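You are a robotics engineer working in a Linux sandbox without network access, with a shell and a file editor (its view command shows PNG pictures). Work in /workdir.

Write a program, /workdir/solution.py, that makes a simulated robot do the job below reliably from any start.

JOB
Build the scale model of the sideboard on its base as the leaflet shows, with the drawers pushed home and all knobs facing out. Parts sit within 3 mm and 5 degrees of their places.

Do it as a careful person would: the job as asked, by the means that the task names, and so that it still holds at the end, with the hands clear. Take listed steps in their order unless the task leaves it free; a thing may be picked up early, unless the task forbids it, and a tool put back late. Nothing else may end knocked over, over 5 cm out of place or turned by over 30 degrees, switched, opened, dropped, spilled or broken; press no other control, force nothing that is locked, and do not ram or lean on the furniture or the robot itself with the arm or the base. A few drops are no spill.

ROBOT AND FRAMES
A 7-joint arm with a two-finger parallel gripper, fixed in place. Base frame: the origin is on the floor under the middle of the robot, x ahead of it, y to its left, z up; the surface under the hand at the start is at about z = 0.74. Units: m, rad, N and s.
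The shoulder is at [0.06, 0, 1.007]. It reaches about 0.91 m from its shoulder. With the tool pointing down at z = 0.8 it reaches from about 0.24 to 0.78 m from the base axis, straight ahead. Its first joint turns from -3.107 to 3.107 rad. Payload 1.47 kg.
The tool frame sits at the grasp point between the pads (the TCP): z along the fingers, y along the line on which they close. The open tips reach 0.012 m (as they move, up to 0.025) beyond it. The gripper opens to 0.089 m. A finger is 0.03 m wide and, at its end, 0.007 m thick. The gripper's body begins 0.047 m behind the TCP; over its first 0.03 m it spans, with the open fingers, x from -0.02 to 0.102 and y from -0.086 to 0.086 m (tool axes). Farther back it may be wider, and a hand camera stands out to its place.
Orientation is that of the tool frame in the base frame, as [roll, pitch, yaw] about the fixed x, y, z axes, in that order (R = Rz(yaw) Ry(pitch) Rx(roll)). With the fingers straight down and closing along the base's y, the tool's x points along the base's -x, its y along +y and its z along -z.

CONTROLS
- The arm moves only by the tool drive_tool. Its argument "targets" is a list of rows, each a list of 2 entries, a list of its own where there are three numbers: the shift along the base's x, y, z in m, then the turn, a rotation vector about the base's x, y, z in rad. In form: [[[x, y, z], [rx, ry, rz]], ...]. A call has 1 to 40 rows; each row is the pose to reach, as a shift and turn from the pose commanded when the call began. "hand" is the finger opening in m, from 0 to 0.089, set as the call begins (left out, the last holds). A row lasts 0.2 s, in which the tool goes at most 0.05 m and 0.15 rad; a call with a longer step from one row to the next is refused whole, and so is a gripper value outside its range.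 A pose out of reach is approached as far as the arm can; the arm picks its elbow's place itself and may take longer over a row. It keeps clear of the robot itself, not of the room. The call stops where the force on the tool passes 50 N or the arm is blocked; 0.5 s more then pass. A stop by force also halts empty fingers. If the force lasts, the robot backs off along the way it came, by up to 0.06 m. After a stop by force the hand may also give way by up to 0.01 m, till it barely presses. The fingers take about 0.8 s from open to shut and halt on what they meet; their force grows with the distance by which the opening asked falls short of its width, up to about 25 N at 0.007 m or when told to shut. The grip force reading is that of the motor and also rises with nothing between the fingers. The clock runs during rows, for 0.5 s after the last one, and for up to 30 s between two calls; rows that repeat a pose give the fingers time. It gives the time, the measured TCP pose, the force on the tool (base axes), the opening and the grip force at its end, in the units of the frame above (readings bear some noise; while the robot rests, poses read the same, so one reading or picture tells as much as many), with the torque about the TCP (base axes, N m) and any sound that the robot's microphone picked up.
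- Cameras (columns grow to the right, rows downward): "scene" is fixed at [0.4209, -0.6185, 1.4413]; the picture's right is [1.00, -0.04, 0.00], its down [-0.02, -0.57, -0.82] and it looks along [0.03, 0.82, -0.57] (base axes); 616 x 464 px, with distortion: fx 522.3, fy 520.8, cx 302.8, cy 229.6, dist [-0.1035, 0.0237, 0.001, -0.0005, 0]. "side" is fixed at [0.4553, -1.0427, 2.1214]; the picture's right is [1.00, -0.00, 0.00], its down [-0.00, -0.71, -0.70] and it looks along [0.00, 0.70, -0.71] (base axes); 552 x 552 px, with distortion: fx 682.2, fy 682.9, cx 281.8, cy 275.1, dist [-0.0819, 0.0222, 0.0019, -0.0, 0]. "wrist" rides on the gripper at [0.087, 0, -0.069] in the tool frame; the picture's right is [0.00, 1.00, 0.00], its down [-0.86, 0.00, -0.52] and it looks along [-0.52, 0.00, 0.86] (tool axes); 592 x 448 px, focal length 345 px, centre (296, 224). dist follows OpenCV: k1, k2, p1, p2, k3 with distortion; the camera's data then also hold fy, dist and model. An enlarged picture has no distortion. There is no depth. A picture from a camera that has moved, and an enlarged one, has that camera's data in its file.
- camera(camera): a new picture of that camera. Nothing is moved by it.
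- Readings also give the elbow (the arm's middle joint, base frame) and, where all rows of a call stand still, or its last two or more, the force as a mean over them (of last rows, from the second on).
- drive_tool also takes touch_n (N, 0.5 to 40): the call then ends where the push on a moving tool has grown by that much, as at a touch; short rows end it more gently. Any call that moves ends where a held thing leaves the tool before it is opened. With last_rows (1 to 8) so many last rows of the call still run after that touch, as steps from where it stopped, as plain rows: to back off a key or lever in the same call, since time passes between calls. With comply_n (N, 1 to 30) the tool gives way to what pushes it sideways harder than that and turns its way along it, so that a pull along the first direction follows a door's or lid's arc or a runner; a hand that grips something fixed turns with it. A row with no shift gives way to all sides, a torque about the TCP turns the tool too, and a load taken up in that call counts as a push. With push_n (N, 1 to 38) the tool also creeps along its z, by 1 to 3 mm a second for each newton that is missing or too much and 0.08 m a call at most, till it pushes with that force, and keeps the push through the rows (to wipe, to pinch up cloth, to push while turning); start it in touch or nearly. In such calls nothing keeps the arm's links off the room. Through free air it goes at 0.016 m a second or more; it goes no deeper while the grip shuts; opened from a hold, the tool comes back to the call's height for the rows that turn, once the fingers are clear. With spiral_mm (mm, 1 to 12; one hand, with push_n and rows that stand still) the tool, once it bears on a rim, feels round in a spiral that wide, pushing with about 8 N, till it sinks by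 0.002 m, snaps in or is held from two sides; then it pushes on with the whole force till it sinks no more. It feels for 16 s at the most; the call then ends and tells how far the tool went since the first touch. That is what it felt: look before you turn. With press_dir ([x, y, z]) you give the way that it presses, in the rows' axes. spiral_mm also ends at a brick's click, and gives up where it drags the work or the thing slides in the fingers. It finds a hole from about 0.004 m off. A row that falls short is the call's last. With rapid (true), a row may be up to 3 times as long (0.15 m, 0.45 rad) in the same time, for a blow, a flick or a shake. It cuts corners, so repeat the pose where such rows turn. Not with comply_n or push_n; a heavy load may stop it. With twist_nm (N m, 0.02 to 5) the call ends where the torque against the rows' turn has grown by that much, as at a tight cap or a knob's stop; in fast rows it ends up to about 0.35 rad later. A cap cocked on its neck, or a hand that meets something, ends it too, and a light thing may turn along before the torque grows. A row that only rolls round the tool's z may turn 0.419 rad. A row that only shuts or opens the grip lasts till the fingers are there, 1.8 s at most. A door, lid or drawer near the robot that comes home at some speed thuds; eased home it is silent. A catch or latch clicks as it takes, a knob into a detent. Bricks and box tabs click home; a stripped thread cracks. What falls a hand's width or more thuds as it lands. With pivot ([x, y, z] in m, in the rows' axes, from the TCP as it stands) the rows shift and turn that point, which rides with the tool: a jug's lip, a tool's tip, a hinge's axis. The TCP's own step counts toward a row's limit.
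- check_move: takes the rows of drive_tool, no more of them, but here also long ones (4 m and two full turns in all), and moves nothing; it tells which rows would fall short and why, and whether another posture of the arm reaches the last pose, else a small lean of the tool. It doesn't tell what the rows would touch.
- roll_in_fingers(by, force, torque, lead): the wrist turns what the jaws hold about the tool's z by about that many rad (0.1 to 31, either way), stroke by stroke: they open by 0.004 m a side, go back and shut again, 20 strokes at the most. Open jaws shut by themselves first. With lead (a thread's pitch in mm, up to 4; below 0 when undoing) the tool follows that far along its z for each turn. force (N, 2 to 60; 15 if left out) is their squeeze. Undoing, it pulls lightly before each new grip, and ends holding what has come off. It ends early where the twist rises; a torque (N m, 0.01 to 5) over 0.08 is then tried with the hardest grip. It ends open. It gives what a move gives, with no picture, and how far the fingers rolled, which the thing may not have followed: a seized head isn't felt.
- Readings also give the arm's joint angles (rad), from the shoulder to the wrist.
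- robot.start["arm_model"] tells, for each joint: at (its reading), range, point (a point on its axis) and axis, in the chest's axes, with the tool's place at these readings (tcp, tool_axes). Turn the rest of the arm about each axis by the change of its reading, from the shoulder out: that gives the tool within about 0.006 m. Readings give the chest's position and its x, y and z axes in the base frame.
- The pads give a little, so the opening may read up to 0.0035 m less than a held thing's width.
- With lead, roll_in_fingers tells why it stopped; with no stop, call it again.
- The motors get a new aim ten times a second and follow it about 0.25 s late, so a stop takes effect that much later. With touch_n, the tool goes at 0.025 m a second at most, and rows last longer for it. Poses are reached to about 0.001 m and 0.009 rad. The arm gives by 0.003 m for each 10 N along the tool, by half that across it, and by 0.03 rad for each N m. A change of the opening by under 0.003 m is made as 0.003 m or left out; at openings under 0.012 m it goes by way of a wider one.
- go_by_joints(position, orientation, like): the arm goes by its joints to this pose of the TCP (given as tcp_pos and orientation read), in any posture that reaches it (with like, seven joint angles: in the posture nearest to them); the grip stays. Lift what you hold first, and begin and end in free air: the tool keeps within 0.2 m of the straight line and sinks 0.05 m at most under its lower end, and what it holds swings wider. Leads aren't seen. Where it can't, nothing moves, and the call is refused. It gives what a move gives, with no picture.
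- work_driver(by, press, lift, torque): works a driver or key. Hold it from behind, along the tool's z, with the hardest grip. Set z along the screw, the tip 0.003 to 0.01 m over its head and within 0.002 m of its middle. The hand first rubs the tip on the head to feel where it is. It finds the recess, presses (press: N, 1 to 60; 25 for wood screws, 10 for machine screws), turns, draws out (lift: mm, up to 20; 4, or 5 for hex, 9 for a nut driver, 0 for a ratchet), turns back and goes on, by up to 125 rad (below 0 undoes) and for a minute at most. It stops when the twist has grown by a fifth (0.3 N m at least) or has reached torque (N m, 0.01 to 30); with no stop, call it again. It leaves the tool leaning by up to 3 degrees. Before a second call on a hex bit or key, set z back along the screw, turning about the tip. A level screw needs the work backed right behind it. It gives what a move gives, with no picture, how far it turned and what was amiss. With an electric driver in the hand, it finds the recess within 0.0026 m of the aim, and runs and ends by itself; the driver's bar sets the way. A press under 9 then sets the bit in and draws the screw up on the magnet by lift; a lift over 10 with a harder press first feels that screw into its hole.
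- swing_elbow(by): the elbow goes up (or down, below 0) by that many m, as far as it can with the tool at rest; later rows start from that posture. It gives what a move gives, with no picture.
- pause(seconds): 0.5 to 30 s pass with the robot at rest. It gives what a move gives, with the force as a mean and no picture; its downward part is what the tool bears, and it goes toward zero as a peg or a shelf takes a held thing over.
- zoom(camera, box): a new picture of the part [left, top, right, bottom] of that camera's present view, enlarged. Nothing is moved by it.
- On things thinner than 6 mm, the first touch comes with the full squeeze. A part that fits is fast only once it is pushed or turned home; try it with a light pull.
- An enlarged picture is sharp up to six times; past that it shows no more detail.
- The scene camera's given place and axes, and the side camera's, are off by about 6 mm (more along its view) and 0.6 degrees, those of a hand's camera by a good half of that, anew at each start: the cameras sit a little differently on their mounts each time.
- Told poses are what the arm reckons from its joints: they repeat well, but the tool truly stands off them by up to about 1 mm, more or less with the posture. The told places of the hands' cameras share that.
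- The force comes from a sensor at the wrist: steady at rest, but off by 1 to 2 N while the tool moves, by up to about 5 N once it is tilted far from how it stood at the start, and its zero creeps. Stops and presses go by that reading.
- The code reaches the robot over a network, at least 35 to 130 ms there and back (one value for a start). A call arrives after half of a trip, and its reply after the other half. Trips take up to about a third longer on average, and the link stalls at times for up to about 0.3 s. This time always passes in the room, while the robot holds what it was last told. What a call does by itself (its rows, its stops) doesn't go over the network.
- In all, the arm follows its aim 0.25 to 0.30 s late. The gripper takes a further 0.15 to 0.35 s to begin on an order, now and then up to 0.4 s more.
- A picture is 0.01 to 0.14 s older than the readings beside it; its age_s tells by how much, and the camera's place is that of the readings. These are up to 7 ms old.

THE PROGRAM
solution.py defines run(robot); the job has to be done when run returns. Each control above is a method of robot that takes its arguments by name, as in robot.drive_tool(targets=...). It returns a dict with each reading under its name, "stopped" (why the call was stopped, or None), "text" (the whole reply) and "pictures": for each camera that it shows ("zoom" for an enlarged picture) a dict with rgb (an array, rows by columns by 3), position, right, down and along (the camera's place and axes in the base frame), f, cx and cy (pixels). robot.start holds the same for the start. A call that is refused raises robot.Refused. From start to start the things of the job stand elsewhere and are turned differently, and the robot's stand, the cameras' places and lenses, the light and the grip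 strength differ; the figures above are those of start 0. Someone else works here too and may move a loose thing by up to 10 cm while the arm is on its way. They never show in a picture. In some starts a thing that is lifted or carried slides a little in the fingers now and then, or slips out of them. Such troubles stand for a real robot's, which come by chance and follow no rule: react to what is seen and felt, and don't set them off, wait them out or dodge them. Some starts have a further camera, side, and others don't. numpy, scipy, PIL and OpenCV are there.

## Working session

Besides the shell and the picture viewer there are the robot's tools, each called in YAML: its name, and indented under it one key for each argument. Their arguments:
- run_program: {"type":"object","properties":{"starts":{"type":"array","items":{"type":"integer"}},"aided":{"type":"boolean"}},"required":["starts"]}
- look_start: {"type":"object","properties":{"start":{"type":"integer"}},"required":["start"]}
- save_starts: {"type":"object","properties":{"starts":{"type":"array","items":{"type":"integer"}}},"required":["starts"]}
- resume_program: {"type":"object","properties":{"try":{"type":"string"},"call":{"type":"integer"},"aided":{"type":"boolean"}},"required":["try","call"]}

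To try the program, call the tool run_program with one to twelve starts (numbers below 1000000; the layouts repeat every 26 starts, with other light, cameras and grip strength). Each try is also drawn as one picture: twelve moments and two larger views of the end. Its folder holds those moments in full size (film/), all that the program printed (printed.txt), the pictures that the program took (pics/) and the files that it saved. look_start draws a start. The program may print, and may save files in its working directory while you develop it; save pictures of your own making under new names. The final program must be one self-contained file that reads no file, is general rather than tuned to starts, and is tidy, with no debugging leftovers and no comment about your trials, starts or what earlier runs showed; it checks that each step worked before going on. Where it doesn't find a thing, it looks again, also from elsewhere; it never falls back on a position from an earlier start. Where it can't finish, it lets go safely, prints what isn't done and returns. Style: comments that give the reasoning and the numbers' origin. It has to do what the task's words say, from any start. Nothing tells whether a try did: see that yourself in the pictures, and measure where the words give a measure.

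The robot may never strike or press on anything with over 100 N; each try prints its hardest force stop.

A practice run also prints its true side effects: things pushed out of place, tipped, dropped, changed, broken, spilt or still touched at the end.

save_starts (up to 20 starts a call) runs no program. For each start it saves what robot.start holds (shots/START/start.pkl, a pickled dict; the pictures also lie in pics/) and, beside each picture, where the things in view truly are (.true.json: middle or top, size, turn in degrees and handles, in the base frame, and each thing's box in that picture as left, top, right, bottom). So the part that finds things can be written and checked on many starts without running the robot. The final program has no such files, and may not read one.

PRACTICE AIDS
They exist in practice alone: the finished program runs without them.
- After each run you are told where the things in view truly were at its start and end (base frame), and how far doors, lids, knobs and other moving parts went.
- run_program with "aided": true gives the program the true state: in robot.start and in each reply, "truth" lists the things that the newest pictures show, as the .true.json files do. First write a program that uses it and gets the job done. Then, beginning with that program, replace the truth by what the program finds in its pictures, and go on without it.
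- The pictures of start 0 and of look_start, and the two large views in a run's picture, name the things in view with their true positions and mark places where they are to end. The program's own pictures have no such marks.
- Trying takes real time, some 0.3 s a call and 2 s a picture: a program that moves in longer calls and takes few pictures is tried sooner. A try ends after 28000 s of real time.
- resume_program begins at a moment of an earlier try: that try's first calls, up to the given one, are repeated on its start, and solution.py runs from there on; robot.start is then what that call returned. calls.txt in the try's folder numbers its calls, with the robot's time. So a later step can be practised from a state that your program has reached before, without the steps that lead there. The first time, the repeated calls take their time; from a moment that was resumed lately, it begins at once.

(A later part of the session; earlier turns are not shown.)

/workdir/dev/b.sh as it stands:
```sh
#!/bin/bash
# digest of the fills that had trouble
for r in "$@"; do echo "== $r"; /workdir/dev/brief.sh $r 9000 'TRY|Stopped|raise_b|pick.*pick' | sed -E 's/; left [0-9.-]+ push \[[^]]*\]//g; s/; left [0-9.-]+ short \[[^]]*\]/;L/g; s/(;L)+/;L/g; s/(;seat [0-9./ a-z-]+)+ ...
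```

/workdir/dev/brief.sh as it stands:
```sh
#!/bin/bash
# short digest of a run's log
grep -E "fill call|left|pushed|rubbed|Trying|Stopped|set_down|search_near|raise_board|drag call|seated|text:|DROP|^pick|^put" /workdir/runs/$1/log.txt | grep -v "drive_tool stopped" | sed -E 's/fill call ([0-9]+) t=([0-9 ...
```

run_program:
  starts: [156,157,158,159,160,161,162,163,164,165,166,167]

```text
start 156: the program ran to its end; ended at 995 s after 637 calls; force stops 0; side effects: none; picture: runs/048_start156/film.png
truly, at the start (base frame, m): model end middle [-0.001, 0.512, 0.8], turned -50.0 degrees; model divider middle [-0.03, 0.547, 0.8], turned -50.0 degrees; model divider middle [0.029, 0.476, 0.8], turned -50.0 degrees; model divider middle [0.089, 0.406, 0.8], turned -50.0 degrees; model end middle [0.059, 0.441, 0.8], turned 130.0 degrees; wide model shelf middle [0.105, 0.662, 0.761], turned -65.0 degrees; wide model backboard middle [0.622, 0.127, 0.793], turned -47.0 degrees; narrow model shelf middle [0.151, 0.563, 0.761], turned -65.0 degrees; narrow model backboard middle [0.566, 0.076, 0.793], turned -47.0 degrees; narrow model shelf middle [0.238, 0.603, 0.761], turned -65.0 degrees; narrow model backboard middle [0.594, 0.101, 0.793], turned -47.0 degrees; wide model shelf middle [0.192, 0.702, 0.761], turned -65.0 degrees; wide model backboard middle [0.65, 0.153, 0.793], turned -47.0 degrees; model drawer middle [0.705, -0.038, 0.76], turned -101.0 degrees; model drawer middle [0.824, 0.173, 0.76], turned 14.0 degrees; model drawer middle [0.609, 0.307, 0.76], turned 51.0 degrees
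truly, at the end (base frame, m): model end middle [0.292, 0.465, 0.817], turned -45.0 degrees; model divider middle [0.363, 0.394, 0.817], turned -45.0 degrees; model divider middle [0.414, 0.344, 0.817], turned -45.0 degrees; model divider middle [0.465, 0.293, 0.817], turned -45.0 degrees; model end middle [0.536, 0.222, 0.817], turned 135.0 degrees; wide model shelf middle [0.327, 0.43, 0.817], turned -45.0 degrees; wide model backboard middle [0.526, 0.281, 0.817], turned 135.0 degrees; narrow model shelf middle [0.389, 0.369, 0.817], turned -45.0 degrees; narrow model backboard middle [0.464, 0.343, 0.817], turned 135.0 degrees; narrow model shelf middle [0.439, 0.319, 0.817], turned -45.0 degrees; narrow model backboard middle [0.413, 0.394, 0.817], turned 135.0 degrees; wide model shelf middle [0.501, 0.257, 0.817], turned -45.0 degrees; wide model backboard middle [0.352, 0.455, 0.817], turned 135.0 degrees; model drawer middle [0.383, 0.363, 0.792], turned -45.0 degrees; model drawer middle [0.382, 0.363, 0.84], turned -45.0 degrees; model drawer middle [0.433, 0.312, 0.792], turned -45.0 degrees
The sideboard is built.
end t=994 cpu=117

start 157: the program ran to its end; ended at 902 s after 617 calls; force stops 0; side effects: none; picture: runs/048_start157/film.png
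truly, at the start (base frame, m): model end middle [0.015, 0.581, 0.8], turned -41.0 degrees; model divider middle [-0.02, 0.611, 0.8], turned -41.0 degrees; model divider middle [0.05, 0.55, 0.8], turned -41.0 degrees; model divider middle [0.119, 0.49, 0.8], turned -41.0 degrees; model end middle [0.085, 0.52, 0.8], turned 139.0 degrees; wide model shelf middle [0.156, 0.706, 0.761], turned -39.0 degrees; wide model backboard middle [0.636, 0.251, 0.793], turned -37.0 degrees; narrow model shelf middle [0.241, 0.638, 0.761], turned -39.0 degrees; narrow model backboard middle [0.591, 0.19, 0.793], turned -37.0 degrees; narrow model shelf middle [0.301, 0.713, 0.761], turned -39.0 degrees; narrow model backboard middle [0.614, 0.22, 0.793], turned -37.0 degrees; wide model shelf middle [0.216, 0.781, 0.761], turned -39.0 degrees; wide model backboard middle [0.659, 0.281, 0.793], turned -37.0 degrees; model drawer middle [0.684, 0.084, 0.76], turned 51.0 degrees; model drawer middle [0.74, 0.34, 0.76], turned -37.0 degrees; model drawer middle [0.844, 0.137, 0.76], turned -44.0 degrees
truly, at the end (base frame, m): model end middle [0.292, 0.536, 0.817], turned -45.0 degrees; model divider middle [0.465, 0.363, 0.817], turned 135.0 degrees; model divider middle [0.414, 0.414, 0.817], turned -45.0 degrees; model divider middle [0.363, 0.465, 0.817], turned -45.0 degrees; model end middle [0.536, 0.292, 0.817], turned 135.0 degrees; wide model shelf middle [0.327, 0.501, 0.817], turned -45.0 degrees; wide model backboard middle [0.352, 0.526, 0.817], turned -45.0 degrees; narrow model shelf middle [0.389, 0.44, 0.817], turned -45.0 degrees; narrow model backboard middle [0.413, 0.465, 0.817], turned -45.0 degrees; narrow model shelf middle [0.44, 0.389, 0.817], turned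 -45.0 degrees; narrow model backboard middle [0.464, 0.413, 0.817], turned -45.0 degrees; wide model shelf middle [0.501, 0.327, 0.817], turned -45.0 degrees; wide model backboard middle [0.525, 0.352, 0.817], turned -45.0 degrees; model drawer middle [0.383, 0.434, 0.792], turned -45.0 degrees; model drawer middle [0.433, 0.383, 0.792], turned -45.0 degrees; model drawer middle [0.382, 0.434, 0.84], turned -45.0 degrees
The sideboard is built.
end t=902 cpu=117

start 158: the program ran to its end; ended at 932 s after 605 calls; force stops 0; side effects: none; picture: runs/048_start158/film.png
truly, at the start (base frame, m): model end middle [0.07, 0.483, 0.8], turned -36.0 degrees; model divider middle [0.034, 0.51, 0.8], turned -36.0 degrees; model divider middle [0.108, 0.456, 0.8], turned -36.0 degrees; model divider middle [0.182, 0.401, 0.8], turned -36.0 degrees; model end middle [0.145, 0.428, 0.8], turned 144.0 degrees; wide model shelf middle [0.21, 0.569, 0.761], turned -36.0 degrees; wide model backboard middle [0.655, 0.113, 0.793], turned -45.0 degrees; narrow model shelf middle [0.298, 0.505, 0.761], turned -36.0 degrees; narrow model backboard middle [0.602, 0.06, 0.793], turned -45.0 degrees; narrow model shelf middle [0.355, 0.582, 0.761], turned -36.0 degrees; narrow model backboard middle [0.628, 0.087, 0.793], turned -45.0 degrees; wide model shelf middle [0.267, 0.647, 0.761], turned -36.0 degrees; wide model backboard middle [0.682, 0.14, 0.793], turned -45.0 degrees; model drawer middle [0.642, -0.103, 0.76], turned 52.0 degrees; model drawer middle [0.763, 0.189, 0.76], turned -164.0 degrees; model drawer middle [0.766, -0.031, 0.76], turned -100.0 degrees
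truly, at the end (base frame, m): model end middle [0.328, 0.43, 0.817], turned -45.0 degrees; model divider middle [0.5, 0.257, 0.817], turned -45.0 degrees; model divider middle [0.45, 0.308, 0.817], turned -45.0 degrees; model divider middle [0.399, 0.359, 0.817], turned -45.0 degrees; model end middle [0.571, 0.186, 0.817], turned 135.0 degrees; wide model shelf middle [0.363, 0.395, 0.817], turned -45.0 degrees; wide model backboard middle [0.387, 0.42, 0.817], turned -45.0 degrees; narrow model shelf middle [0.475, 0.283, 0.817], turned 135.0 degrees; narrow model backboard middle [0.449, 0.358, 0.817], turned -45.0 degrees; narrow model shelf middle [0.425, 0.333, 0.817], turned -45.0 degrees; narrow model backboard middle [0.5, 0.307, 0.817], turned -45.0 degrees; wide model shelf middle [0.537, 0.221, 0.817], turned -45.0 degrees; wide model backboard middle [0.561, 0.246, 0.817], turned -45.0 degrees; model drawer middle [0.418, 0.328, 0.792], turned -45.0 degrees; model drawer middle [0.418, 0.328, 0.84], turned -45.0 degrees; model drawer middle [0.469, 0.276, 0.792], turned -45.0 degrees
The sideboard is built.
end t=932 cpu=115

start 159: the program ran to its end; ended at 1042 s after 672 calls; force stops 0; side effects: none; picture: runs/048_start159/film.png
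truly, at the start (base frame, m): model end middle [0.366, 0.269, 0.8], turned -88.0 degrees; model divider middle [0.365, 0.314, 0.8], turned -88.0 degrees; model divider middle [0.367, 0.222, 0.8], turned -88.0 degrees; model divider middle [0.37, 0.13, 0.8], turned -88.0 degrees; model end middle [0.369, 0.176, 0.8], turned 92.0 degrees; wide model shelf middle [0.554, 0.325, 0.761], turned -113.0 degrees; wide model backboard middle [0.448, -0.39, 0.793], turned -90.0 degrees; narrow model shelf middle [0.511, 0.225, 0.761], turned -113.0 degrees; narrow model backboard middle [0.372, -0.39, 0.793], turned -90.0 degrees; narrow model shelf middle [0.6, 0.188, 0.761], turned -113.0 degrees; narrow model backboard middle [0.41, -0.39, 0.793], turned -90.0 degrees; wide model shelf middle [0.642, 0.288, 0.761], turned -113.0 degrees; wide model backboard middle [0.486, -0.391, 0.793], turned -90.0 degrees; model drawer middle [0.59, -0.358, 0.76], turned 113.0 degrees; model drawer middle [0.442, -0.566, 0.76], turned 73.0 degrees; model drawer middle [0.678, -0.521, 0.76], turned 150.0 degrees
truly, at the end (base frame, m): model end middle [0.486, 0.072, 0.817], turned -90.0 degrees; model divider middle [0.486, -0.172, 0.817], turned -90.0 degrees; model divider middle [0.486, -0.1, 0.817], turned -90.0 degrees; model divider middle [0.486, -0.028, 0.817], turned -90.0 degrees; model end middle [0.485, -0.272, 0.817], turned 90.0 degrees; wide model shelf middle [0.486, 0.023, 0.817], turned -90.0 degrees; wide model backboard middle [0.52, 0.023, 0.817], turned -90.0 degrees; narrow model shelf middle [0.486, -0.064, 0.817], turned -90.0 degrees; narrow model backboard middle [0.521, -0.136, 0.817], turned -90.0 degrees; narrow model shelf middle [0.486, -0.136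, 0.817], turned -90.0 degrees; narrow model backboard middle [0.521, -0.064, 0.817], turned -90.0 degrees; wide model shelf middle [0.486, -0.223, 0.817], turned -90.0 degrees; wide model backboard middle [0.521, -0.223, 0.817], turned -90.0 degrees; model drawer middle [0.477, -0.136, 0.792], turned -90.0 degrees; model drawer middle [0.477, -0.064, 0.792], turned -90.0 degrees; model drawer middle [0.478, -0.064, 0.84], turned -90.0 degrees
The sideboard is built.
end t=1042 cpu=184

start 160: the program ran to its end; ended at 907 s after 603 calls; force stops 0; side effects: none; picture: runs/048_start160/film.png
truly, at the start (base frame, m): model end middle [0.127, 0.43, 0.8], turned -40.0 degrees; model divider middle [0.092, 0.459, 0.8], turned -40.0 degrees; model divider middle [0.163, 0.4, 0.8], turned -40.0 degrees; model divider middle [0.233, 0.341, 0.8], turned -40.0 degrees; model end middle [0.198, 0.37, 0.8], turned 140.0 degrees; wide model shelf middle [0.263, 0.561, 0.761], turned -38.0 degrees; wide model backboard middle [0.723, 0.036, 0.793], turned -42.0 degrees; narrow model shelf middle [0.349, 0.494, 0.761], turned -38.0 degrees; narrow model backboard middle [0.672, -0.021, 0.793], turned -42.0 degrees; narrow model shelf middle [0.408, 0.57, 0.761], turned -38.0 degrees; narrow model backboard middle [0.698, 0.007, 0.793], turned -42.0 degrees; wide model shelf middle [0.323, 0.637, 0.761], turned -38.0 degrees; wide model backboard middle [0.748, 0.064, 0.793], turned -42.0 degrees; model drawer middle [0.845, -0.051, 0.76], turned 55.0 degrees; model drawer middle [0.713, -0.213, 0.76], turned -38.0 degrees; model drawer middle [0.755, 0.207, 0.76], turned 167.0 degrees
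truly, at the end (base frame, m): model end middle [0.399, 0.359, 0.817], turned -45.0 degrees; model divider middle [0.571, 0.186, 0.817], turned -45.0 degrees; model divider middle [0.52, 0.237, 0.817], turned -45.0 degrees; model divider middle [0.469, 0.288, 0.817], turned -45.0 degrees; model end middle [0.642, 0.115, 0.817], turned 135.0 degrees; wide model shelf middle [0.433, 0.324, 0.817], turned -45.0 degrees; wide model backboard middle [0.458, 0.349, 0.817], turned -45.0 degrees; narrow model shelf middle [0.495, 0.263, 0.817], turned -45.0 degrees; narrow model backboard middle [0.52, 0.288, 0.817], turned -45.0 degrees; narrow model shelf middle [0.546, 0.212, 0.817], turned -45.0 degrees; narrow model backboard middle [0.57, 0.236, 0.817], turned -45.0 degrees; wide model shelf middle [0.607, 0.15, 0.817], turned -45.0 degrees; wide model backboard middle [0.632, 0.175, 0.817], turned -45.0 degrees; model drawer middle [0.489, 0.257, 0.84], turned -45.0 degrees; model drawer middle [0.489, 0.257, 0.792], turned -45.0 degrees; model drawer middle [0.54, 0.206, 0.792], turned -45.0 degrees
The sideboard is built.
end t=907 cpu=107

start 161: the program ran to its end; ended at 1105 s after 715 calls; force stops 0; side effects: none; picture: runs/048_start161/film.png
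truly, at the start (base frame, m): model end middle [0.352, 0.428, 0.8], turned -82.0 degrees; model divider middle [0.346, 0.473, 0.8], turned -82.0 degrees; model divider middle [0.359, 0.382, 0.8], turned -82.0 degrees; model divider middle [0.371, 0.291, 0.8], turned -82.0 degrees; model end middle [0.365, 0.336, 0.8], turned 98.0 degrees; wide model shelf middle [0.48, 0.398, 0.761], turned -93.0 degrees; wide model backboard middle [0.425, -0.283, 0.793], turned -79.0 degrees; narrow model shelf middle [0.475, 0.29, 0.761], turned -93.0 degrees; narrow model backboard middle [0.351, -0.298, 0.793], turned -79.0 degrees; narrow model shelf middle [0.571, 0.285, 0.761], turned -93.0 degrees; narrow model backboard middle [0.388, -0.291, 0.793], turned -79.0 degrees; wide model shelf middle [0.575, 0.394, 0.761], turned -93.0 degrees; wide model backboard middle [0.463, -0.276, 0.793], turned -79.0 degrees; model drawer middle [0.53, -0.424, 0.76], turned -94.0 degrees; model drawer middle [0.694, -0.338, 0.76], turned 175.0 degrees; model drawer middle [0.324, -0.47, 0.76], turned 15.0 degrees
truly, at the end (base frame, m): model end middle [0.486, -0.172, 0.817], turned 90.0 degrees; model divider middle [0.485, -0.072, 0.817], turned 90.0 degrees; model divider middle [0.485, 0.0, 0.817], turned -90.0 degrees; model divider middle [0.485, 0.072, 0.817], turned -90.0 degrees; model end middle [0.485, 0.172, 0.817], turned -90.0 degrees; wide model shelf middle [0.486, 0.123, 0.817], turned -90.0 degrees; wide model backboard middle [0.52, 0.124, 0.817], turned -90.0 degrees; narrow model shelf middle [0.486, 0.036, 0.817], turned -90.0 degrees; narrow model backboard middle [0.521, 0.037, 0.817], turned -90.0 degrees; narrow model shelf middle [0.486, -0.036,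 0.817], turned -90.0 degrees; narrow model backboard middle [0.521, -0.035, 0.817], turned -90.0 degrees; wide model shelf middle [0.486, -0.123, 0.817], turned -90.0 degrees; wide model backboard middle [0.521, -0.122, 0.817], turned -90.0 degrees; model drawer middle [0.477, 0.036, 0.792], turned -90.0 degrees; model drawer middle [0.477, -0.035, 0.792], turned -90.0 degrees; model drawer middle [0.477, 0.036, 0.84], turned -90.0 degrees
The sideboard is built.
end t=1105 cpu=172

start 162: the program ran to its end; ended at 1015 s after 641 calls; force stops 0; side effects: none; picture: runs/048_start162/film.png
truly, at the start (base frame, m): model end middle [0.023, 0.517, 0.8], turned -38.0 degrees; model divider middle [-0.013, 0.545, 0.8], turned -38.0 degrees; model divider middle [0.059, 0.488, 0.8], turned -38.0 degrees; model divider middle [0.131, 0.431, 0.8], turned -38.0 degrees; model end middle [0.096, 0.46, 0.8], turned 142.0 degrees; wide model shelf middle [0.145, 0.632, 0.761], turned -50.0 degrees; wide model backboard middle [0.619, 0.16, 0.793], turned -49.0 degrees; narrow model shelf middle [0.216, 0.548, 0.761], turned -50.0 degrees; narrow model backboard middle [0.562, 0.109, 0.793], turned -49.0 degrees; narrow model shelf middle [0.289, 0.61, 0.761], turned -50.0 degrees; narrow model backboard middle [0.59, 0.134, 0.793], turned -49.0 degrees; wide model shelf middle [0.219, 0.694, 0.761], turned -50.0 degrees; wide model backboard middle [0.647, 0.185, 0.793], turned -49.0 degrees; model drawer middle [0.904, 0.144, 0.76], turned -4.0 degrees; model drawer middle [0.501, -0.045, 0.76], turned 61.0 degrees; model drawer middle [0.601, 0.334, 0.76], turned -132.0 degrees
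truly, at the end (base frame, m): model end middle [0.292, 0.465, 0.817], turned -45.0 degrees; model divider middle [0.465, 0.292, 0.817], turned -45.0 degrees; model divider middle [0.414, 0.343, 0.817], turned -45.0 degrees; model divider middle [0.363, 0.394, 0.817], turned -45.0 degrees; model end middle [0.536, 0.221, 0.817], turned 135.0 degrees; wide model shelf middle [0.327, 0.431, 0.817], turned -45.0 degrees; wide model backboard middle [0.526, 0.281, 0.817], turned 135.0 degrees; narrow model shelf middle [0.389, 0.369, 0.817], turned -45.0 degrees; narrow model backboard middle [0.464, 0.342, 0.817], turned 135.0 degrees; narrow model shelf middle [0.44, 0.318, 0.817], turned -45.0 degrees; narrow model backboard middle [0.413, 0.394, 0.817], turned 135.0 degrees; wide model shelf middle [0.501, 0.256, 0.817], turned -45.0 degrees; wide model backboard middle [0.352, 0.455, 0.817], turned 135.0 degrees; model drawer middle [0.383, 0.363, 0.84], turned -45.0 degrees; model drawer middle [0.433, 0.312, 0.792], turned -45.0 degrees; model drawer middle [0.383, 0.363, 0.792], turned -45.0 degrees
The sideboard is built.
end t=1016 cpu=178

start 163: the program ran to its end; ended at 1032 s after 681 calls; force stops 0; side effects: none; picture: runs/048_start163/film.png
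truly, at the start (base frame, m): model end middle [0.121, 0.438, 0.8], turned -50.0 degrees; model divider middle [0.092, 0.473, 0.8], turned -50.0 degrees; model divider middle [0.151, 0.402, 0.8], turned -50.0 degrees; model divider middle [0.21, 0.332, 0.8], turned -50.0 degrees; model end middle [0.181, 0.367, 0.8], turned 130.0 degrees; wide model shelf middle [0.268, 0.524, 0.761], turned -22.0 degrees; wide model backboard middle [0.712, 0.015, 0.793], turned -41.0 degrees; narrow model shelf middle [0.369, 0.484, 0.761], turned -22.0 degrees; narrow model backboard middle [0.663, -0.042, 0.793], turned -41.0 degrees; narrow model shelf middle [0.405, 0.572, 0.761], turned -22.0 degrees; narrow model backboard middle [0.687, -0.013, 0.793], turned -41.0 degrees; wide model shelf middle [0.304, 0.613, 0.761], turned -22.0 degrees; wide model backboard middle [0.737, 0.044, 0.793], turned -41.0 degrees; model drawer middle [0.744, -0.22, 0.76], turned -116.0 degrees; model drawer middle [0.824, -0.09, 0.76], turned -50.0 degrees; model drawer middle [0.879, 0.041, 0.76], turned 85.0 degrees
truly, at the end (base frame, m): model end middle [0.399, 0.359, 0.817], turned -45.0 degrees; model divider middle [0.469, 0.288, 0.817], turned -45.0 degrees; model divider middle [0.52, 0.237, 0.817], turned -45.0 degrees; model divider middle [0.571, 0.186, 0.817], turned -45.0 degrees; model end middle [0.642, 0.115, 0.817], turned 135.0 degrees; wide model shelf middle [0.433, 0.324, 0.817], turned -45.0 degrees; wide model backboard middle [0.458, 0.349, 0.817], turned -45.0 degrees; narrow model shelf middle [0.495, 0.263, 0.817], turned -45.0 degrees; narrow model backboard middle [0.52, 0.287, 0.817], turned -45.0 degrees; narrow model shelf middle [0.546, 0.212,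 0.817], turned -45.0 degrees; narrow model backboard middle [0.571, 0.236, 0.817], turned -45.0 degrees; wide model shelf middle [0.607, 0.15, 0.817], turned -45.0 degrees; wide model backboard middle [0.632, 0.175, 0.817], turned -45.0 degrees; model drawer middle [0.49, 0.257, 0.792], turned -45.0 degrees; model drawer middle [0.54, 0.206, 0.792], turned -45.0 degrees; model drawer middle [0.489, 0.257, 0.84], turned -45.0 degrees
The sideboard is built.
end t=1032 cpu=126

start 164: the program ran to its end; ended at 1248 s after 734 calls; force stops 0; side effects: none; picture: runs/048_start164/film.png
truly, at the start (base frame, m): model end middle [0.089, 0.427, 0.8], turned -39.0 degrees; model divider middle [0.054, 0.455, 0.8], turned -39.0 degrees; model divider middle [0.126, 0.398, 0.8], turned -39.0 degrees; model divider middle [0.197, 0.34, 0.8], turned -39.0 degrees; model end middle [0.162, 0.369, 0.8], turned 141.0 degrees; wide model shelf middle [0.218, 0.552, 0.761], turned -17.0 degrees; wide model backboard middle [0.711, 0.104, 0.793], turned -50.0 degrees; narrow model shelf middle [0.322, 0.52, 0.761], turned -17.0 degrees; narrow model backboard middle [0.653, 0.055, 0.793], turned -50.0 degrees; narrow model shelf middle [0.349, 0.612, 0.761], turned -17.0 degrees; narrow model backboard middle [0.682, 0.079, 0.793], turned -50.0 degrees; wide model shelf middle [0.245, 0.644, 0.761], turned -17.0 degrees; wide model backboard middle [0.74, 0.129, 0.793], turned -50.0 degrees; model drawer middle [0.838, -0.148, 0.76], turned -49.0 degrees; model drawer middle [0.654, -0.128, 0.76], turned -53.0 degrees; model drawer middle [0.919, 0.13, 0.76], turned -98.0 degrees
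truly, at the end (base frame, m): model end middle [0.363, 0.394, 0.817], turned -45.0 degrees; model divider middle [0.536, 0.222, 0.817], turned -45.0 degrees; model divider middle [0.485, 0.273, 0.817], turned -45.0 degrees; model divider middle [0.434, 0.324, 0.817], turned -45.0 degrees; model end middle [0.606, 0.151, 0.817], turned 135.0 degrees; wide model shelf middle [0.398, 0.36, 0.817], turned -45.0 degrees; wide model backboard middle [0.596, 0.21, 0.817], turned 135.0 degrees; narrow model shelf middle [0.46, 0.298, 0.817], turned -45.0 degrees; narrow model backboard middle [0.535, 0.272, 0.817], turned 135.0 degrees; narrow model shelf middle [0.511, 0.247, 0.817], turned -45.0 degrees; narrow model backboard middle [0.484, 0.323, 0.817], turned 135.0 degrees; wide model shelf middle [0.572, 0.186, 0.817], turned -45.0 degrees; wide model backboard middle [0.423, 0.384, 0.817], turned 135.0 degrees; model drawer middle [0.504, 0.241, 0.792], turned -45.0 degrees; model drawer middle [0.453, 0.293, 0.792], turned -45.0 degrees; model drawer middle [0.454, 0.292, 0.84], turned -45.0 degrees
The sideboard is built.
end t=1248 cpu=239

start 165: the program ran to its end; ended at 2237 s after 1154 calls; force stops 0; side effects: none; picture: runs/048_start165/film.png
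truly, at the start (base frame, m): model end middle [0.036, 0.49, 0.8], turned -39.0 degrees; model divider middle [0.001, 0.519, 0.8], turned -39.0 degrees; model divider middle [0.072, 0.461, 0.8], turned -39.0 degrees; model divider middle [0.143, 0.402, 0.8], turned -39.0 degrees; model end middle [0.108, 0.431, 0.8], turned 141.0 degrees; wide model shelf middle [0.097, 0.589, 0.761], turned -43.0 degrees; wide model backboard middle [0.608, 0.067, 0.793], turned -71.0 degrees; narrow model shelf middle [0.177, 0.514, 0.761], turned -43.0 degrees; narrow model backboard middle [0.536, 0.043, 0.793], turned -71.0 degrees; narrow model shelf middle [0.243, 0.584, 0.761], turned -43.0 degrees; narrow model backboard middle [0.572, 0.055, 0.793], turned -71.0 degrees; wide model shelf middle [0.163, 0.659, 0.761], turned -43.0 degrees; wide model backboard middle [0.644, 0.079, 0.793], turned -71.0 degrees; model drawer middle [0.706, -0.098, 0.76], turned -48.0 degrees; model drawer middle [0.724, 0.215, 0.76], turned 132.0 degrees; model drawer middle [0.842, 0.064, 0.76], turned -154.0 degrees
truly, at the end (base frame, m): model end middle [0.293, 0.465, 0.817], turned -45.0 degrees; model divider middle [0.465, 0.292, 0.817], turned -45.0 degrees; model divider middle [0.414, 0.343, 0.817], turned -45.0 degrees; model divider middle [0.363, 0.394, 0.817], turned -45.0 degrees; model end middle [0.536, 0.222, 0.817], turned 135.0 degrees; wide model shelf middle [0.328, 0.43, 0.817], turned -45.0 degrees; wide model backboard middle [0.526, 0.281, 0.817], turned 135.0 degrees; narrow model shelf middle [0.389, 0.369, 0.817], turned -45.0 degrees; narrow model backboard middle [0.465, 0.342, 0.817], turned 135.0 degrees; narrow model shelf middle [0.44, 0.318,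 0.817], turned -45.0 degrees; narrow model backboard middle [0.414, 0.393, 0.817], turned 135.0 degrees; wide model shelf middle [0.502, 0.256, 0.817], turned -45.0 degrees; wide model backboard middle [0.352, 0.455, 0.817], turned 135.0 degrees; model drawer middle [0.383, 0.363, 0.792], turned -45.0 degrees; model drawer middle [0.434, 0.312, 0.792], turned -45.0 degrees; model drawer middle [0.383, 0.363, 0.84], turned -45.0 degrees
Stopped: step 8 of the leaflet cannot be finished. Not in place: top plank, top plank.
end t=2237 cpu=916

start 166: the program ran to its end; ended at 1157 s after 707 calls; force stops 0; side effects: none; picture: runs/048_start166/film.png
truly, at the start (base frame, m): model end middle [0.043, 0.585, 0.8], turned -61.0 degrees; model divider middle [0.021, 0.625, 0.8], turned -61.0 degrees; model divider middle [0.065, 0.545, 0.8], turned -61.0 degrees; model divider middle [0.11, 0.464, 0.8], turned -61.0 degrees; model end middle [0.088, 0.504, 0.8], turned 119.0 degrees; wide model shelf middle [0.118, 0.705, 0.761], turned -41.0 degrees; wide model backboard middle [0.613, 0.155, 0.793], turned -56.0 degrees; narrow model shelf middle [0.2, 0.633, 0.761], turned -41.0 degrees; narrow model backboard middle [0.55, 0.112, 0.793], turned -56.0 degrees; narrow model shelf middle [0.263, 0.705, 0.761], turned -41.0 degrees; narrow model backboard middle [0.582, 0.133, 0.793], turned -56.0 degrees; wide model shelf middle [0.181, 0.777, 0.761], turned -41.0 degrees; wide model backboard middle [0.644, 0.176, 0.793], turned -56.0 degrees; model drawer middle [0.698, -0.002, 0.76], turned 132.0 degrees; model drawer middle [0.79, 0.084, 0.76], turned 44.0 degrees; model drawer middle [0.801, 0.342, 0.76], turned -92.0 degrees
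truly, at the end (base frame, m): model end middle [0.292, 0.536, 0.817], turned -45.0 degrees; model divider middle [0.363, 0.465, 0.817], turned -45.0 degrees; model divider middle [0.414, 0.414, 0.817], turned -45.0 degrees; model divider middle [0.465, 0.363, 0.817], turned -45.0 degrees; model end middle [0.536, 0.292, 0.817], turned 135.0 degrees; wide model shelf middle [0.327, 0.501, 0.817], turned -45.0 degrees; wide model backboard middle [0.526, 0.352, 0.817], turned 135.0 degrees; narrow model shelf middle [0.389, 0.44, 0.817], turned -45.0 degrees; narrow model backboard middle [0.464, 0.413, 0.817], turned 135.0 degrees; narrow model shelf middle [0.44, 0.389, 0.817], turned -45.0 degrees; narrow model backboard middle [0.414, 0.464, 0.817], turned 135.0 degrees; wide model shelf middle [0.501, 0.327, 0.817], turned -45.0 degrees; wide model backboard middle [0.352, 0.526, 0.817], turned 135.0 degrees; model drawer middle [0.383, 0.433, 0.792], turned -45.0 degrees; model drawer middle [0.434, 0.382, 0.792], turned -46.0 degrees; model drawer middle [0.383, 0.434, 0.84], turned -45.0 degrees
The sideboard is built.
end t=1157 cpu=184

start 167: the program ran to its end; ended at 5756 s after 3062 calls; force stops 0; side effects: none; picture: runs/048_start167/film.png
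truly, at the start (base frame, m): model end middle [0.351, 0.313, 0.8], turned -96.0 degrees; model divider middle [0.356, 0.359, 0.8], turned -96.0 degrees; model divider middle [0.346, 0.267, 0.8], turned -96.0 degrees; model divider middle [0.337, 0.176, 0.8], turned -96.0 degrees; model end middle [0.342, 0.221, 0.8], turned 84.0 degrees; wide model shelf middle [0.492, 0.306, 0.761], turned -84.0 degrees; wide model backboard middle [0.446, -0.392, 0.793], turned -100.0 degrees; narrow model shelf middle [0.503, 0.197, 0.761], turned -84.0 degrees; narrow model backboard middle [0.371, -0.379, 0.793], turned -100.0 degrees; narrow model shelf middle [0.599, 0.207, 0.761], turned -84.0 degrees; narrow model backboard middle [0.409, -0.385, 0.793], turned -100.0 degrees; wide model shelf middle [0.588, 0.315, 0.761], turned -84.0 degrees; wide model backboard middle [0.483, -0.399, 0.793], turned -100.0 degrees; model drawer middle [0.586, -0.625, 0.76], turned -90.0 degrees; model drawer middle [0.411, -0.53, 0.76], turned 103.0 degrees; model drawer middle [0.645, -0.507, 0.76], turned -78.0 degrees
truly, at the end (base frame, m): model end middle [0.484, 0.075, 0.817], turned -90.0 degrees; model divider middle [0.485, -0.025, 0.817], turned 90.0 degrees; model divider middle [0.485, -0.1, 0.817], turned -90.0 degrees; model divider middle [0.485, -0.172, 0.817], turned -90.0 degrees; model end middle [0.486, -0.272, 0.817], turned 90.0 degrees; wide model shelf middle [0.482, 0.052, 0.814], turned -87.0 degrees; wide model backboard middle [0.521, -0.223, 0.817], turned 90.0 degrees; narrow model shelf middle [0.487, -0.064, 0.795], turned -90.0 degrees; narrow model backboard middle [0.521, -0.136, 0.817], turned 90.0 degrees; narrow model shelf middle [0.485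, -0.136, 0.817], turned -90.0 degrees; narrow model backboard middle [0.59, -0.092, 0.742], turned 76.0 degrees; wide model shelf middle [0.485, -0.222, 0.817], turned -90.0 degrees; wide model backboard middle [0.717, 0.17, 0.742], turned 122.0 degrees; model drawer middle [0.477, -0.136, 0.792], turned -90.0 degrees; model drawer middle [0.477, -0.065, 0.792], turned -90.0 degrees; model drawer middle [0.491, -0.002, 0.803], turned 90.0 degrees
Stopped: step 6 of the leaflet cannot be finished. Not in place: end, divider, wide shelf,
end t=5756 cpu=2565
```

```bash
cd /workdir && W=900 dev/b.sh 048_start156 048_start157 048_start158 048_start159 048_start160 048_start161 048_start162 048_start163 048_start164 048_start166; W=2500 dev/b.sh 048_start165
```

```text
== 048_start156
[491] door:;pick@493 tilt 0 c0.00 w 4 d 16;put;TRY: the door has slid too far in the fingers.;set_down@502 ;put;L;pick@517 tilt 0 c0.00 w 4 d 16;put;L;seat
== 048_start157
== 048_start158
== 048_start159
[428] drawer:;pick@431 tilt 0 c0.00 w 5 d 12;TRY: the fingers did not close on the drawer.; found@203 561 -442 760;pick@461 tilt 0 c0.00 w 5 d 12;put;L; pushed -0.0 True;seat
== 048_start160
[439] drawer:;pick@441 tilt 0 c1.40 w 58 d 25 left -inf short [0.1 0.4 0.7];pick@467 tilt 0 c0.00 w 5 d 12;put;L;seat
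== 048_start161
[567] top plank:;pick@572 tilt 0 c0.00 w 42 d 9;put;TRY: the part slipped out of the fingers.; found@258 343 14 745;drag@605 top plank by [-30. 0. -1.] turn 0;pick@618 tilt 0 c0.40 w 42 d 9;put;L;seat
== 048_start162
[387] drawer:;pick@389 tilt 0 c0.00 w 5 d 12;TRY: the fingers met something on their way to the drawer.; found@175 600 394 760;pick@415 tilt 0 c0.00 w 5 d 12;put;L; pushed -0.2 True;seat
== 048_start163
[438] drawer:;pick@440 tilt 0 c0.90 w 5 d 12 left -inf short [-0.1 0.1 0.7];pick@462 tilt 0 c0.00 w 5 d 12;put;L; pushed -0.3 True;seat
[500] drawer:;pick@502 tilt 0 c2.00 w 58 d 25 left -inf short [ 0.2 -0.2 0.6];pick@520 tilt 0 c0.00 w 5 d 12;put;L;seat
== 048_start164
[304] wide backboard:;pick@307 tilt 1 c0.00 w 4 d 16;TRY: the part slipped out of the fingers.; found@142 711 105 793;pick@335 tilt 0 c0.00 w 4 d 16;put;L;seat
[420] drawer:;pick@423 tilt 0 c0.00 w 5 d 12;put;TRY: the part slipped out of the fingers.; found@195 472 52 771;pick@452 tilt 1 c0.00 w 5 d 12;put;L; pushed -0.3 True;seat
[485] drawer:;pick@487 tilt 0 c0.90 w 5 d 12 left -inf short [0.7 0. 0.6];pick@507 tilt 0 c0.00 w 5 d 12;put;L; pushed -2.0 True;seat
[546] drawer:;pick@549 tilt 0 c3.25 w 3 d 15;put; call 555 t=969 joint 1; call 556 t=971 joint 1; left -inf short [-0.4 0.1 1.2];pick@571 tilt 0 c0.00 w 5 d 12;put;L;seat
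== 048_start166
[439] drawer:;TRY: the drawer is not where it was.; found@206 830 160 760;pick@470 tilt 0 c1.50 w 5 d 12 left -inf short [-0.1 -0.2 0.8];pick@489 tilt 0 c0.00 w 5 d 12;put;L; pushed 4.6 True;seat; pushed 0.2 True;seat
[542] drawer:;pick@545 tilt 0 c3.00 w 5 d 12 left -inf short [-0.1 -0.1 0.9];pick@566 tilt 0 c0.00 w 5 d 12;put;L;seat
== 048_start165
[84] end:;pick@86 tilt 3 c0.00 w 10 d 22;put;TRY: the part slipped out of the fingers.; found@46 237 541 769;pick@117 tilt 90 c3.50 w 80 d 8;put;L;seat
[515] drawer:;pick@517 tilt 0 c0.90 w 5 d 12;TRY: the part slipped out of the fingers.; found@236 842 61 760;TRY: the drawer is not where it was.; found@250 938 63 760;pick@576 tilt 0 c4.25 w 72 d 14 left -inf short [-0.2 -0.2 0.1];pick@601 tilt 0 c0.00 w 5 d 12;put;L;seat
[686] top plank:;pick@691 tilt 0 c0.40 w 42 d 9;put;TRY: the part slipped out of the fingers.; found@320 424 356 872;drag@728 top plank by [-20. -23. -0.] turn 0;pick@742 tilt 0 c1.00 w 42 d 6;put;TRY: the top plank has slid too far in the fingers.;set_down@755  left -inf short [-0.1 -0.3 1.6];pick@772 tilt 0 c1.00 w 42 d 6;put;TRY: the top plank has slid too far in the fingers.;set_down@793  left -inf short [ 0.1 -0.1 1.3];pick@810 tilt 0 c1.00 w 42 d 6;put;TRY: the top plank has slid too far in the fingers.;set_down@831  left -inf short [0.1 0.1 1.5];pick@848 tilt 0 c1.00 w 42 d 6;put;TRY: the top plank has slid too far in the fingers.;set_down@861  left -inf short [-0.4 -0.8 1.1];pick@878 tilt 0 c1.00 w 42 d 6;put;TRY: the top plank has slid too far in the fingers.;set_down@891  left -inf short [-0.1 0.4 1. ]
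[903] top plank:;TRY: no top plank ...; found@419 418 348 872;TRY: no top plank ...; found@432 418 348 872
[953] top plank:;TRY: no top plank ...; found@448 418 348 872;TRY: no top plank ...; found@461 418 348 872
[1001] top plank:;TRY: no top plank ...; found@474 418 348 872;TRY: no top plank ...; found@487 418 348 872
[1053] top plank:;TRY: no top plank ...; found@503 418 348 872;TRY: no top plank ...; found@516 418 348 872
[1101] top plank:;TRY: no top plank ...; found@529 418 348 872;TRY: no top plank ...; found@542 418 348 872;Stopped: step 8 of the leaflet cannot be finished.
```

```bash
cd /workdir && W=1300 dev/b.sh 048_start167 | head -8
```

```text
== 048_start167
[388] drawer:;pick@391 tilt 0 c0.00 w 5 d 12;put;L; pushed 4.8 True;seat; pushed 4.8 True;seat; pushed 18.8 True;seat;TRY: the drawer is not in its place.; found@205 False; found@228 False; found@251 False; found@274 False
[608] drawer:;pick@610 tilt 0 c1.50 w 5 d 12 left -inf short [-0.3 0.1 1.5];pick@635 tilt 0 c0.00 w 5 d 12;put;L; pushed 4.8 True;seat; pushed 4.7 True;seat; pushed 4.7 True;seat;TRY: the drawer does not go home.; found@316 476 -137 792;Leaving this place for now: a part that was seated has gone.
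[709] drawer:;TRY: the drawer is not where it was.; found@330 648 -588 760;pick@732 tilt 0 c1.50 w 5 d 12;put;L;seat
[807] divider:;seat;TRY: the divider is not in its place.; found@384 587 -29 780;pick@844 tilt 90 c2.00 w 10 d 22 left -inf short [ 0.1 -0.1 1.3];TRY: the divider is not where it was.; found@405 685 103 749;pick@890 tilt 95 c3.50 w 80 d 8;put;L;pick@1047 tilt 0 c2.00 w 80 d 26;put;TRY: the divider has slid too far in the fingers.;set_down@1056 ;put;L;put;L; left 16.8 push [ 0.5 -1.6 5.1
[1872] wide shelf:;seat;TRY: the wide shelf is not in its place.; found@754 561 26 762;TRY: no wide shelf ...; found@767 561 26 762;TRY: no wide shelf ...; found@780 561 26 762
[1954] narrow shelf:;seat;TRY: the narrow shelf is not in its place.; found@802 False; found@825 614 44 744;TRY: no narrow shelf ...; found@838 614 44 744;TRY: no narrow shelf ...; found@851 614 45 744
[2089] wide backboard:;seat;TRY: the wide backboard is not in its place.; found@873 585 -109 742;TRY: no wide backboard ...; found@886 585 -108 742;TRY: no wide backboard ...; found@899 585 -108 742
```

```bash
cd /workdir && awk '/^fill call 388/,/^find_again/' runs/048_start167/log.txt | cut -c1-210 | head -70; grep -n "review" runs/048_start167/log.txt | head -50 | tail -16
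```

```text
fill call 388 t=627 cpu=84: ===== drawer lens (-0.7 0.5 -3.3 | -0.1 0.1 0.4)
    #277 come_over locate DRAWER pics [177] score 1.00 shown 105 d=(-0.1 -0.9 0.3 | 0.3 -0.0 0.2)
pick call 391 t=637 cpu=85: drawer at (406.4 -532.6 760.7 | 0.2 0.3 103.1) tilt 0 cost 0.00 w 5 d 12 tool [-54. 648. 794. -23.  -0.   0.]
put call 395 t=644 cpu=85: (-36.0 -3.0 20.5 | -0.0 0.0 0.0) w=4.9 q=[-0.6  0.8 -0.5  1.4  0.4  1.   0.2]
    #278 look_round refine guide pics [178] score 0.91 shown 63 d=(-0.5 -0.1 -0.1 | -0.0 0.0 -0.0)
    #279 look_round refine guide pics [179] score 0.93 shown 462 d=(0.2 0.6 -0.1 | -0.0 0.0 0.0)
    #280 look_round refine guide pics [180] score 0.90 shown 218 d=(-0.8 0.4 -0.0 | -0.0 -0.0 -0.1)
    #281 look_in_hand refine DRAWER pics [178, 179, 180] score 0.95 shown 239 d=(0.6 0.2 -0.7 | 0.2 0.0 0.1)
    #282 look_in_hand locate DRAWER pics [178, 179, 180] score 0.95 shown 239 d=(0.6 0.2 -0.7 | 0.2 0.2 0.1)
    #283 look_round refine guide pics [181] score 0.93 shown 66 d=(-0.2 0.5 0.1 | -0.0 -0.0 -0.0)
    #284 look_round refine guide pics [182] score 0.93 shown 431 d=(0.0 0.5 -0.1 | -0.0 0.0 0.0)
    #285 look_round refine guide pics [183] score 0.91 shown 223 d=(-0.8 0.4 -0.0 | -0.0 -0.0 -0.1)
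    #286 look_in_hand refine DRAWER pics [181, 182, 183] score 0.87 shown 240 d=(0.1 0.1 -0.2 | 0.1 0.0 0.1)
    #287 look_in_hand locate DRAWER pics [181, 182, 183] score 0.87 shown 240 d=(0.1 0.1 -0.2 | 0.1 0.0 0.1)
    #288 look_round refine guide pics [184] score 0.89 shown 67 d=(-0.2 0.3 0.0 | -0.0 0.0 -0.0)
    #289 look_round refine guide pics [185] score 0.93 shown 426 d=(0.2 0.5 -0.1 | -0.0 0.0 0.0)
    #290 look_round refine guide pics [186] score 0.91 shown 228 d=(-0.8 0.4 -0.0 | -0.0 0.0 -0.1)
    #291 look_in_hand refine DRAWER pics [184, 185, 186] score 0.88 shown 237 d=(-0.0 -0.1 0.0 | 0.1 -0.0 -0.0)
    #292 look_in_hand locate DRAWER pics [184, 185, 186] score 0.89 shown 237 d=(0.0 -0.0 -0.0 | 0.1 -0.2 -0.0)
    #293 look_round refine guide pics [187] score 0.89 shown 67 d=(-0.1 0.2 0.0 | -0.0 0.0 -0.0)
    #294 look_round refine guide pics [188] score 0.93 shown 431 d=(0.0 0.5 -0.1 | -0.0 0.0 0.0)
    #295 look_round refine guide pics [189] score 0.92 shown 222 d=(-0.8 0.4 -0.0 | -0.0 -0.0 -0.1)
    #296 look_in_hand refine DRAWER pics [187, 188, 189] score 0.90 shown 239 d=(0.0 0.0 -0.0 | -0.0 0.0 -0.0)
    #297 look_in_hand locate DRAWER pics [187, 188, 189] score 0.90 shown 239 d=(0.0 0.0 -0.0 | -0.0 0.0 -0.0)
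  left -0.3 short [-0.2  0.2 -0.3]
  left -1.2 short [-0.   0.2  0.1]
push_home call 416 t=671 cpu=88: drawer
      call 418 t=675 drive_tool stopped: stopped in row 10: the force on the tool changed by as much as was asked; the commanded pose now lies on the row's line, as far along as the tool got F=[-1.2, 0.1, 0.2] 
  pushed 4.8 True
    #298 look_round refine guide pics [190] score 0.91 shown 94 d=(-0.1 0.4 0.1 | -0.0 0.0 -0.1)
    #299 look_round refine guide pics [191] score 0.93 shown 310 d=(0.0 0.8 -0.1 | -0.0 0.0 0.0)
    #300 look_round refine guide pics [192] score 0.92 shown 260 d=(-0.9 0.5 -0.0 | -0.0 0.0 -0.1)
    #301 look_at_seat locate DRAWER pics [190, 191, 192] score 0.87 shown 86 d=(-1.5 -5.6 0.1 | 0.1 -0.2 0.8)
  seated: [-1.5 -5.6  0.1] 0.8 0.87/87 proud 6.0
push_home call 423 t=678 cpu=88: drawer
      call 425 t=682 drive_tool stopped: stopped in row 8: the force on the tool changed by as much as was asked; the commanded pose now lies on the row's line, as far along as the tool got F=[-1.1, 0.1, 0.5] w
  pushed 4.8 True
    #302 look_round refine guide pics [193] score 0.91 shown 110 d=(-0.2 0.5 -0.1 | -0.0 0.0 -0.1)
    #303 look_round refine guide pics [194] score 0.93 shown 285 d=(0.0 0.8 -0.1 | -0.0 0.0 0.0)
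    #304 look_round refine guide pics [195] score 0.90 shown 254 d=(-0.9 0.5 0.0 | -0.0 0.0 -0.0)
    #305 look_at_seat locate DRAWER pics [193, 194, 195] score 0.87 shown 85 d=(-1.6 -5.4 -0.5 | -0.2 0.0 0.9)
  seated: [-1.6 -5.4 -0.5] 1.0 0.87/86 proud 5.9
push_home call 430 t=685 cpu=89: drawer
      call 432 t=689 drive_tool stopped: stopped in row 3: the force on the tool changed by as much as was asked; the commanded pose now lies on the row's line, as far along as the tool got F=[-3.6, -0.2, 4.4] 
  pushed 18.8 True
    #306 look_round refine guide pics [196] score 0.52 shown 113 d=(1.0 0.3 0.0 | 0.0 0.0 0.0)
    #307 look_round refine guide pics [197] score 0.36 shown 295 d=(0.8 0.6 0.1 | -0.0 -0.0 0.0)
    #308 look_round refine guide pics [198] score 0.47 shown 255 d=(0.4 0.7 0.0 | -0.0 0.0 0.0)
    #309 look_at_seat locate DRAWER pics [196, 197, 198] score 0.44 shown 117 d=(2.1 -13.0 -1.6 | -1.3 0.0 0.2)
  seated: [  2.1 -13.   -1.6] 1.3 0.44/118 proud 13.6
    #310 look_round refine guide pics [199] score 0.50 shown 235 d=(0.7 -0.1 0.0 | 0.0 0.0 0.0)
    #311 look_round refine guide pics [200] score 0.47 shown 425 d=(0.9 0.7 0.1 | -0.0 0.0 0.1)
    #312 look_round refine guide pics [201] score 0.40 shown 423 d=(0.1 0.6 0.0 | -0.0 -0.0 0.0)
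    #313 look_at_seat locate DRAWER pics [199, 200, 201] score 0.54 shown 159 d=(-1.2 -0.6 2.1 | -0.9 -0.4 0.4)
  seated: [-1.2 -0.6  2.1] 1.1 0.54/159 proud 1.1
    #314 look_round refine guide pics [202] score 0.48 shown 233 d=(0.4 0.0 -0.0 | -0.0 -0.0 0.0)
    #315 look_round refine guide pics [203] score 0.46 shown 446 d=(1.0 0.7 0.2 | -0.0 -0.0 0.1)
    #316 look_round refine guide pics [204] score 0.46 shown 302 d=(0.2 0.6 0.0 | -0.0 -0.0 0.0)
    #317 look_at_seat locate DRAWER pics [202, 203, 204] score 0.57 shown 171 d=(-3.1 4.9 1.4 | -1.2 -0.0 -0.8)
  seated: [-3.1  4.9  1.4] 1.5 0.57/172 proud -4.0
Trying again: the drawer is not in its place.
find_again call 448 t=707 cpu=91: drawer at (476.2 -63.5 791.9 | -0.2 0.1 -89.1) spot [476. -64. 792.]
377:    #265 review refine WIDE_BOARD pics [174, 175, 176] score 0.99 shown 66 d=(0.3 0.4 -0.0 | -0.3 0.1 0.1)
378:  review wide backboard 0.99 67
379:    #266 review refine NARROW_BOARD pics [174, 175, 176] score 0.89 shown 58 d=(-0.3 0.3 -0.2 | -0.2 -0.0 -0.1)
380:  review narrow backboard 0.89 59
381:    #267 review refine NARROW_BOARD pics [174, 175, 176] score 0.91 shown 54 d=(-0.3 0.2 -0.1 | -0.2 -0.3 0.0)
382:  review narrow backboard 0.91 55
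383:    #268 review refine WIDE_SHELF pics [174, 175, 176] score 0.96 shown 94 d=(-0.8 -0.0 0.3 | -0.1 -0.4 0.3)
384:  review wide shelf 0.96 95
385:    #269 review refine WIDE_SHELF pics [174, 175, 176] score 0.97 shown 86 d=(-0.1 0.3 -0.3 | -0.1 0.3 0.1)
386:  review wide shelf 0.97 86
387:    #270 review refine NARROW_SHELF pics [174, 175, 176] score 0.97 shown 72 d=(0.1 0.5 -0.3 | -0.2 0.0 -0.1)
388:  review narrow shelf 0.97 73
389:    #271 review refine NARROW_SHELF pics [174, 175, 176] score 0.98 shown 60 d=(-0.1 0.6 -0.6 | -0.1 0.2 0.1)
390:  review narrow shelf 0.98 61
391:    #272 review refine DIVIDER pics [174, 175, 176] score 0.91 shown 421 d=(-0.5 -0.1 0.1 | -0.2 -0.1 -0.1)
392:  review divider 0.91 421
```

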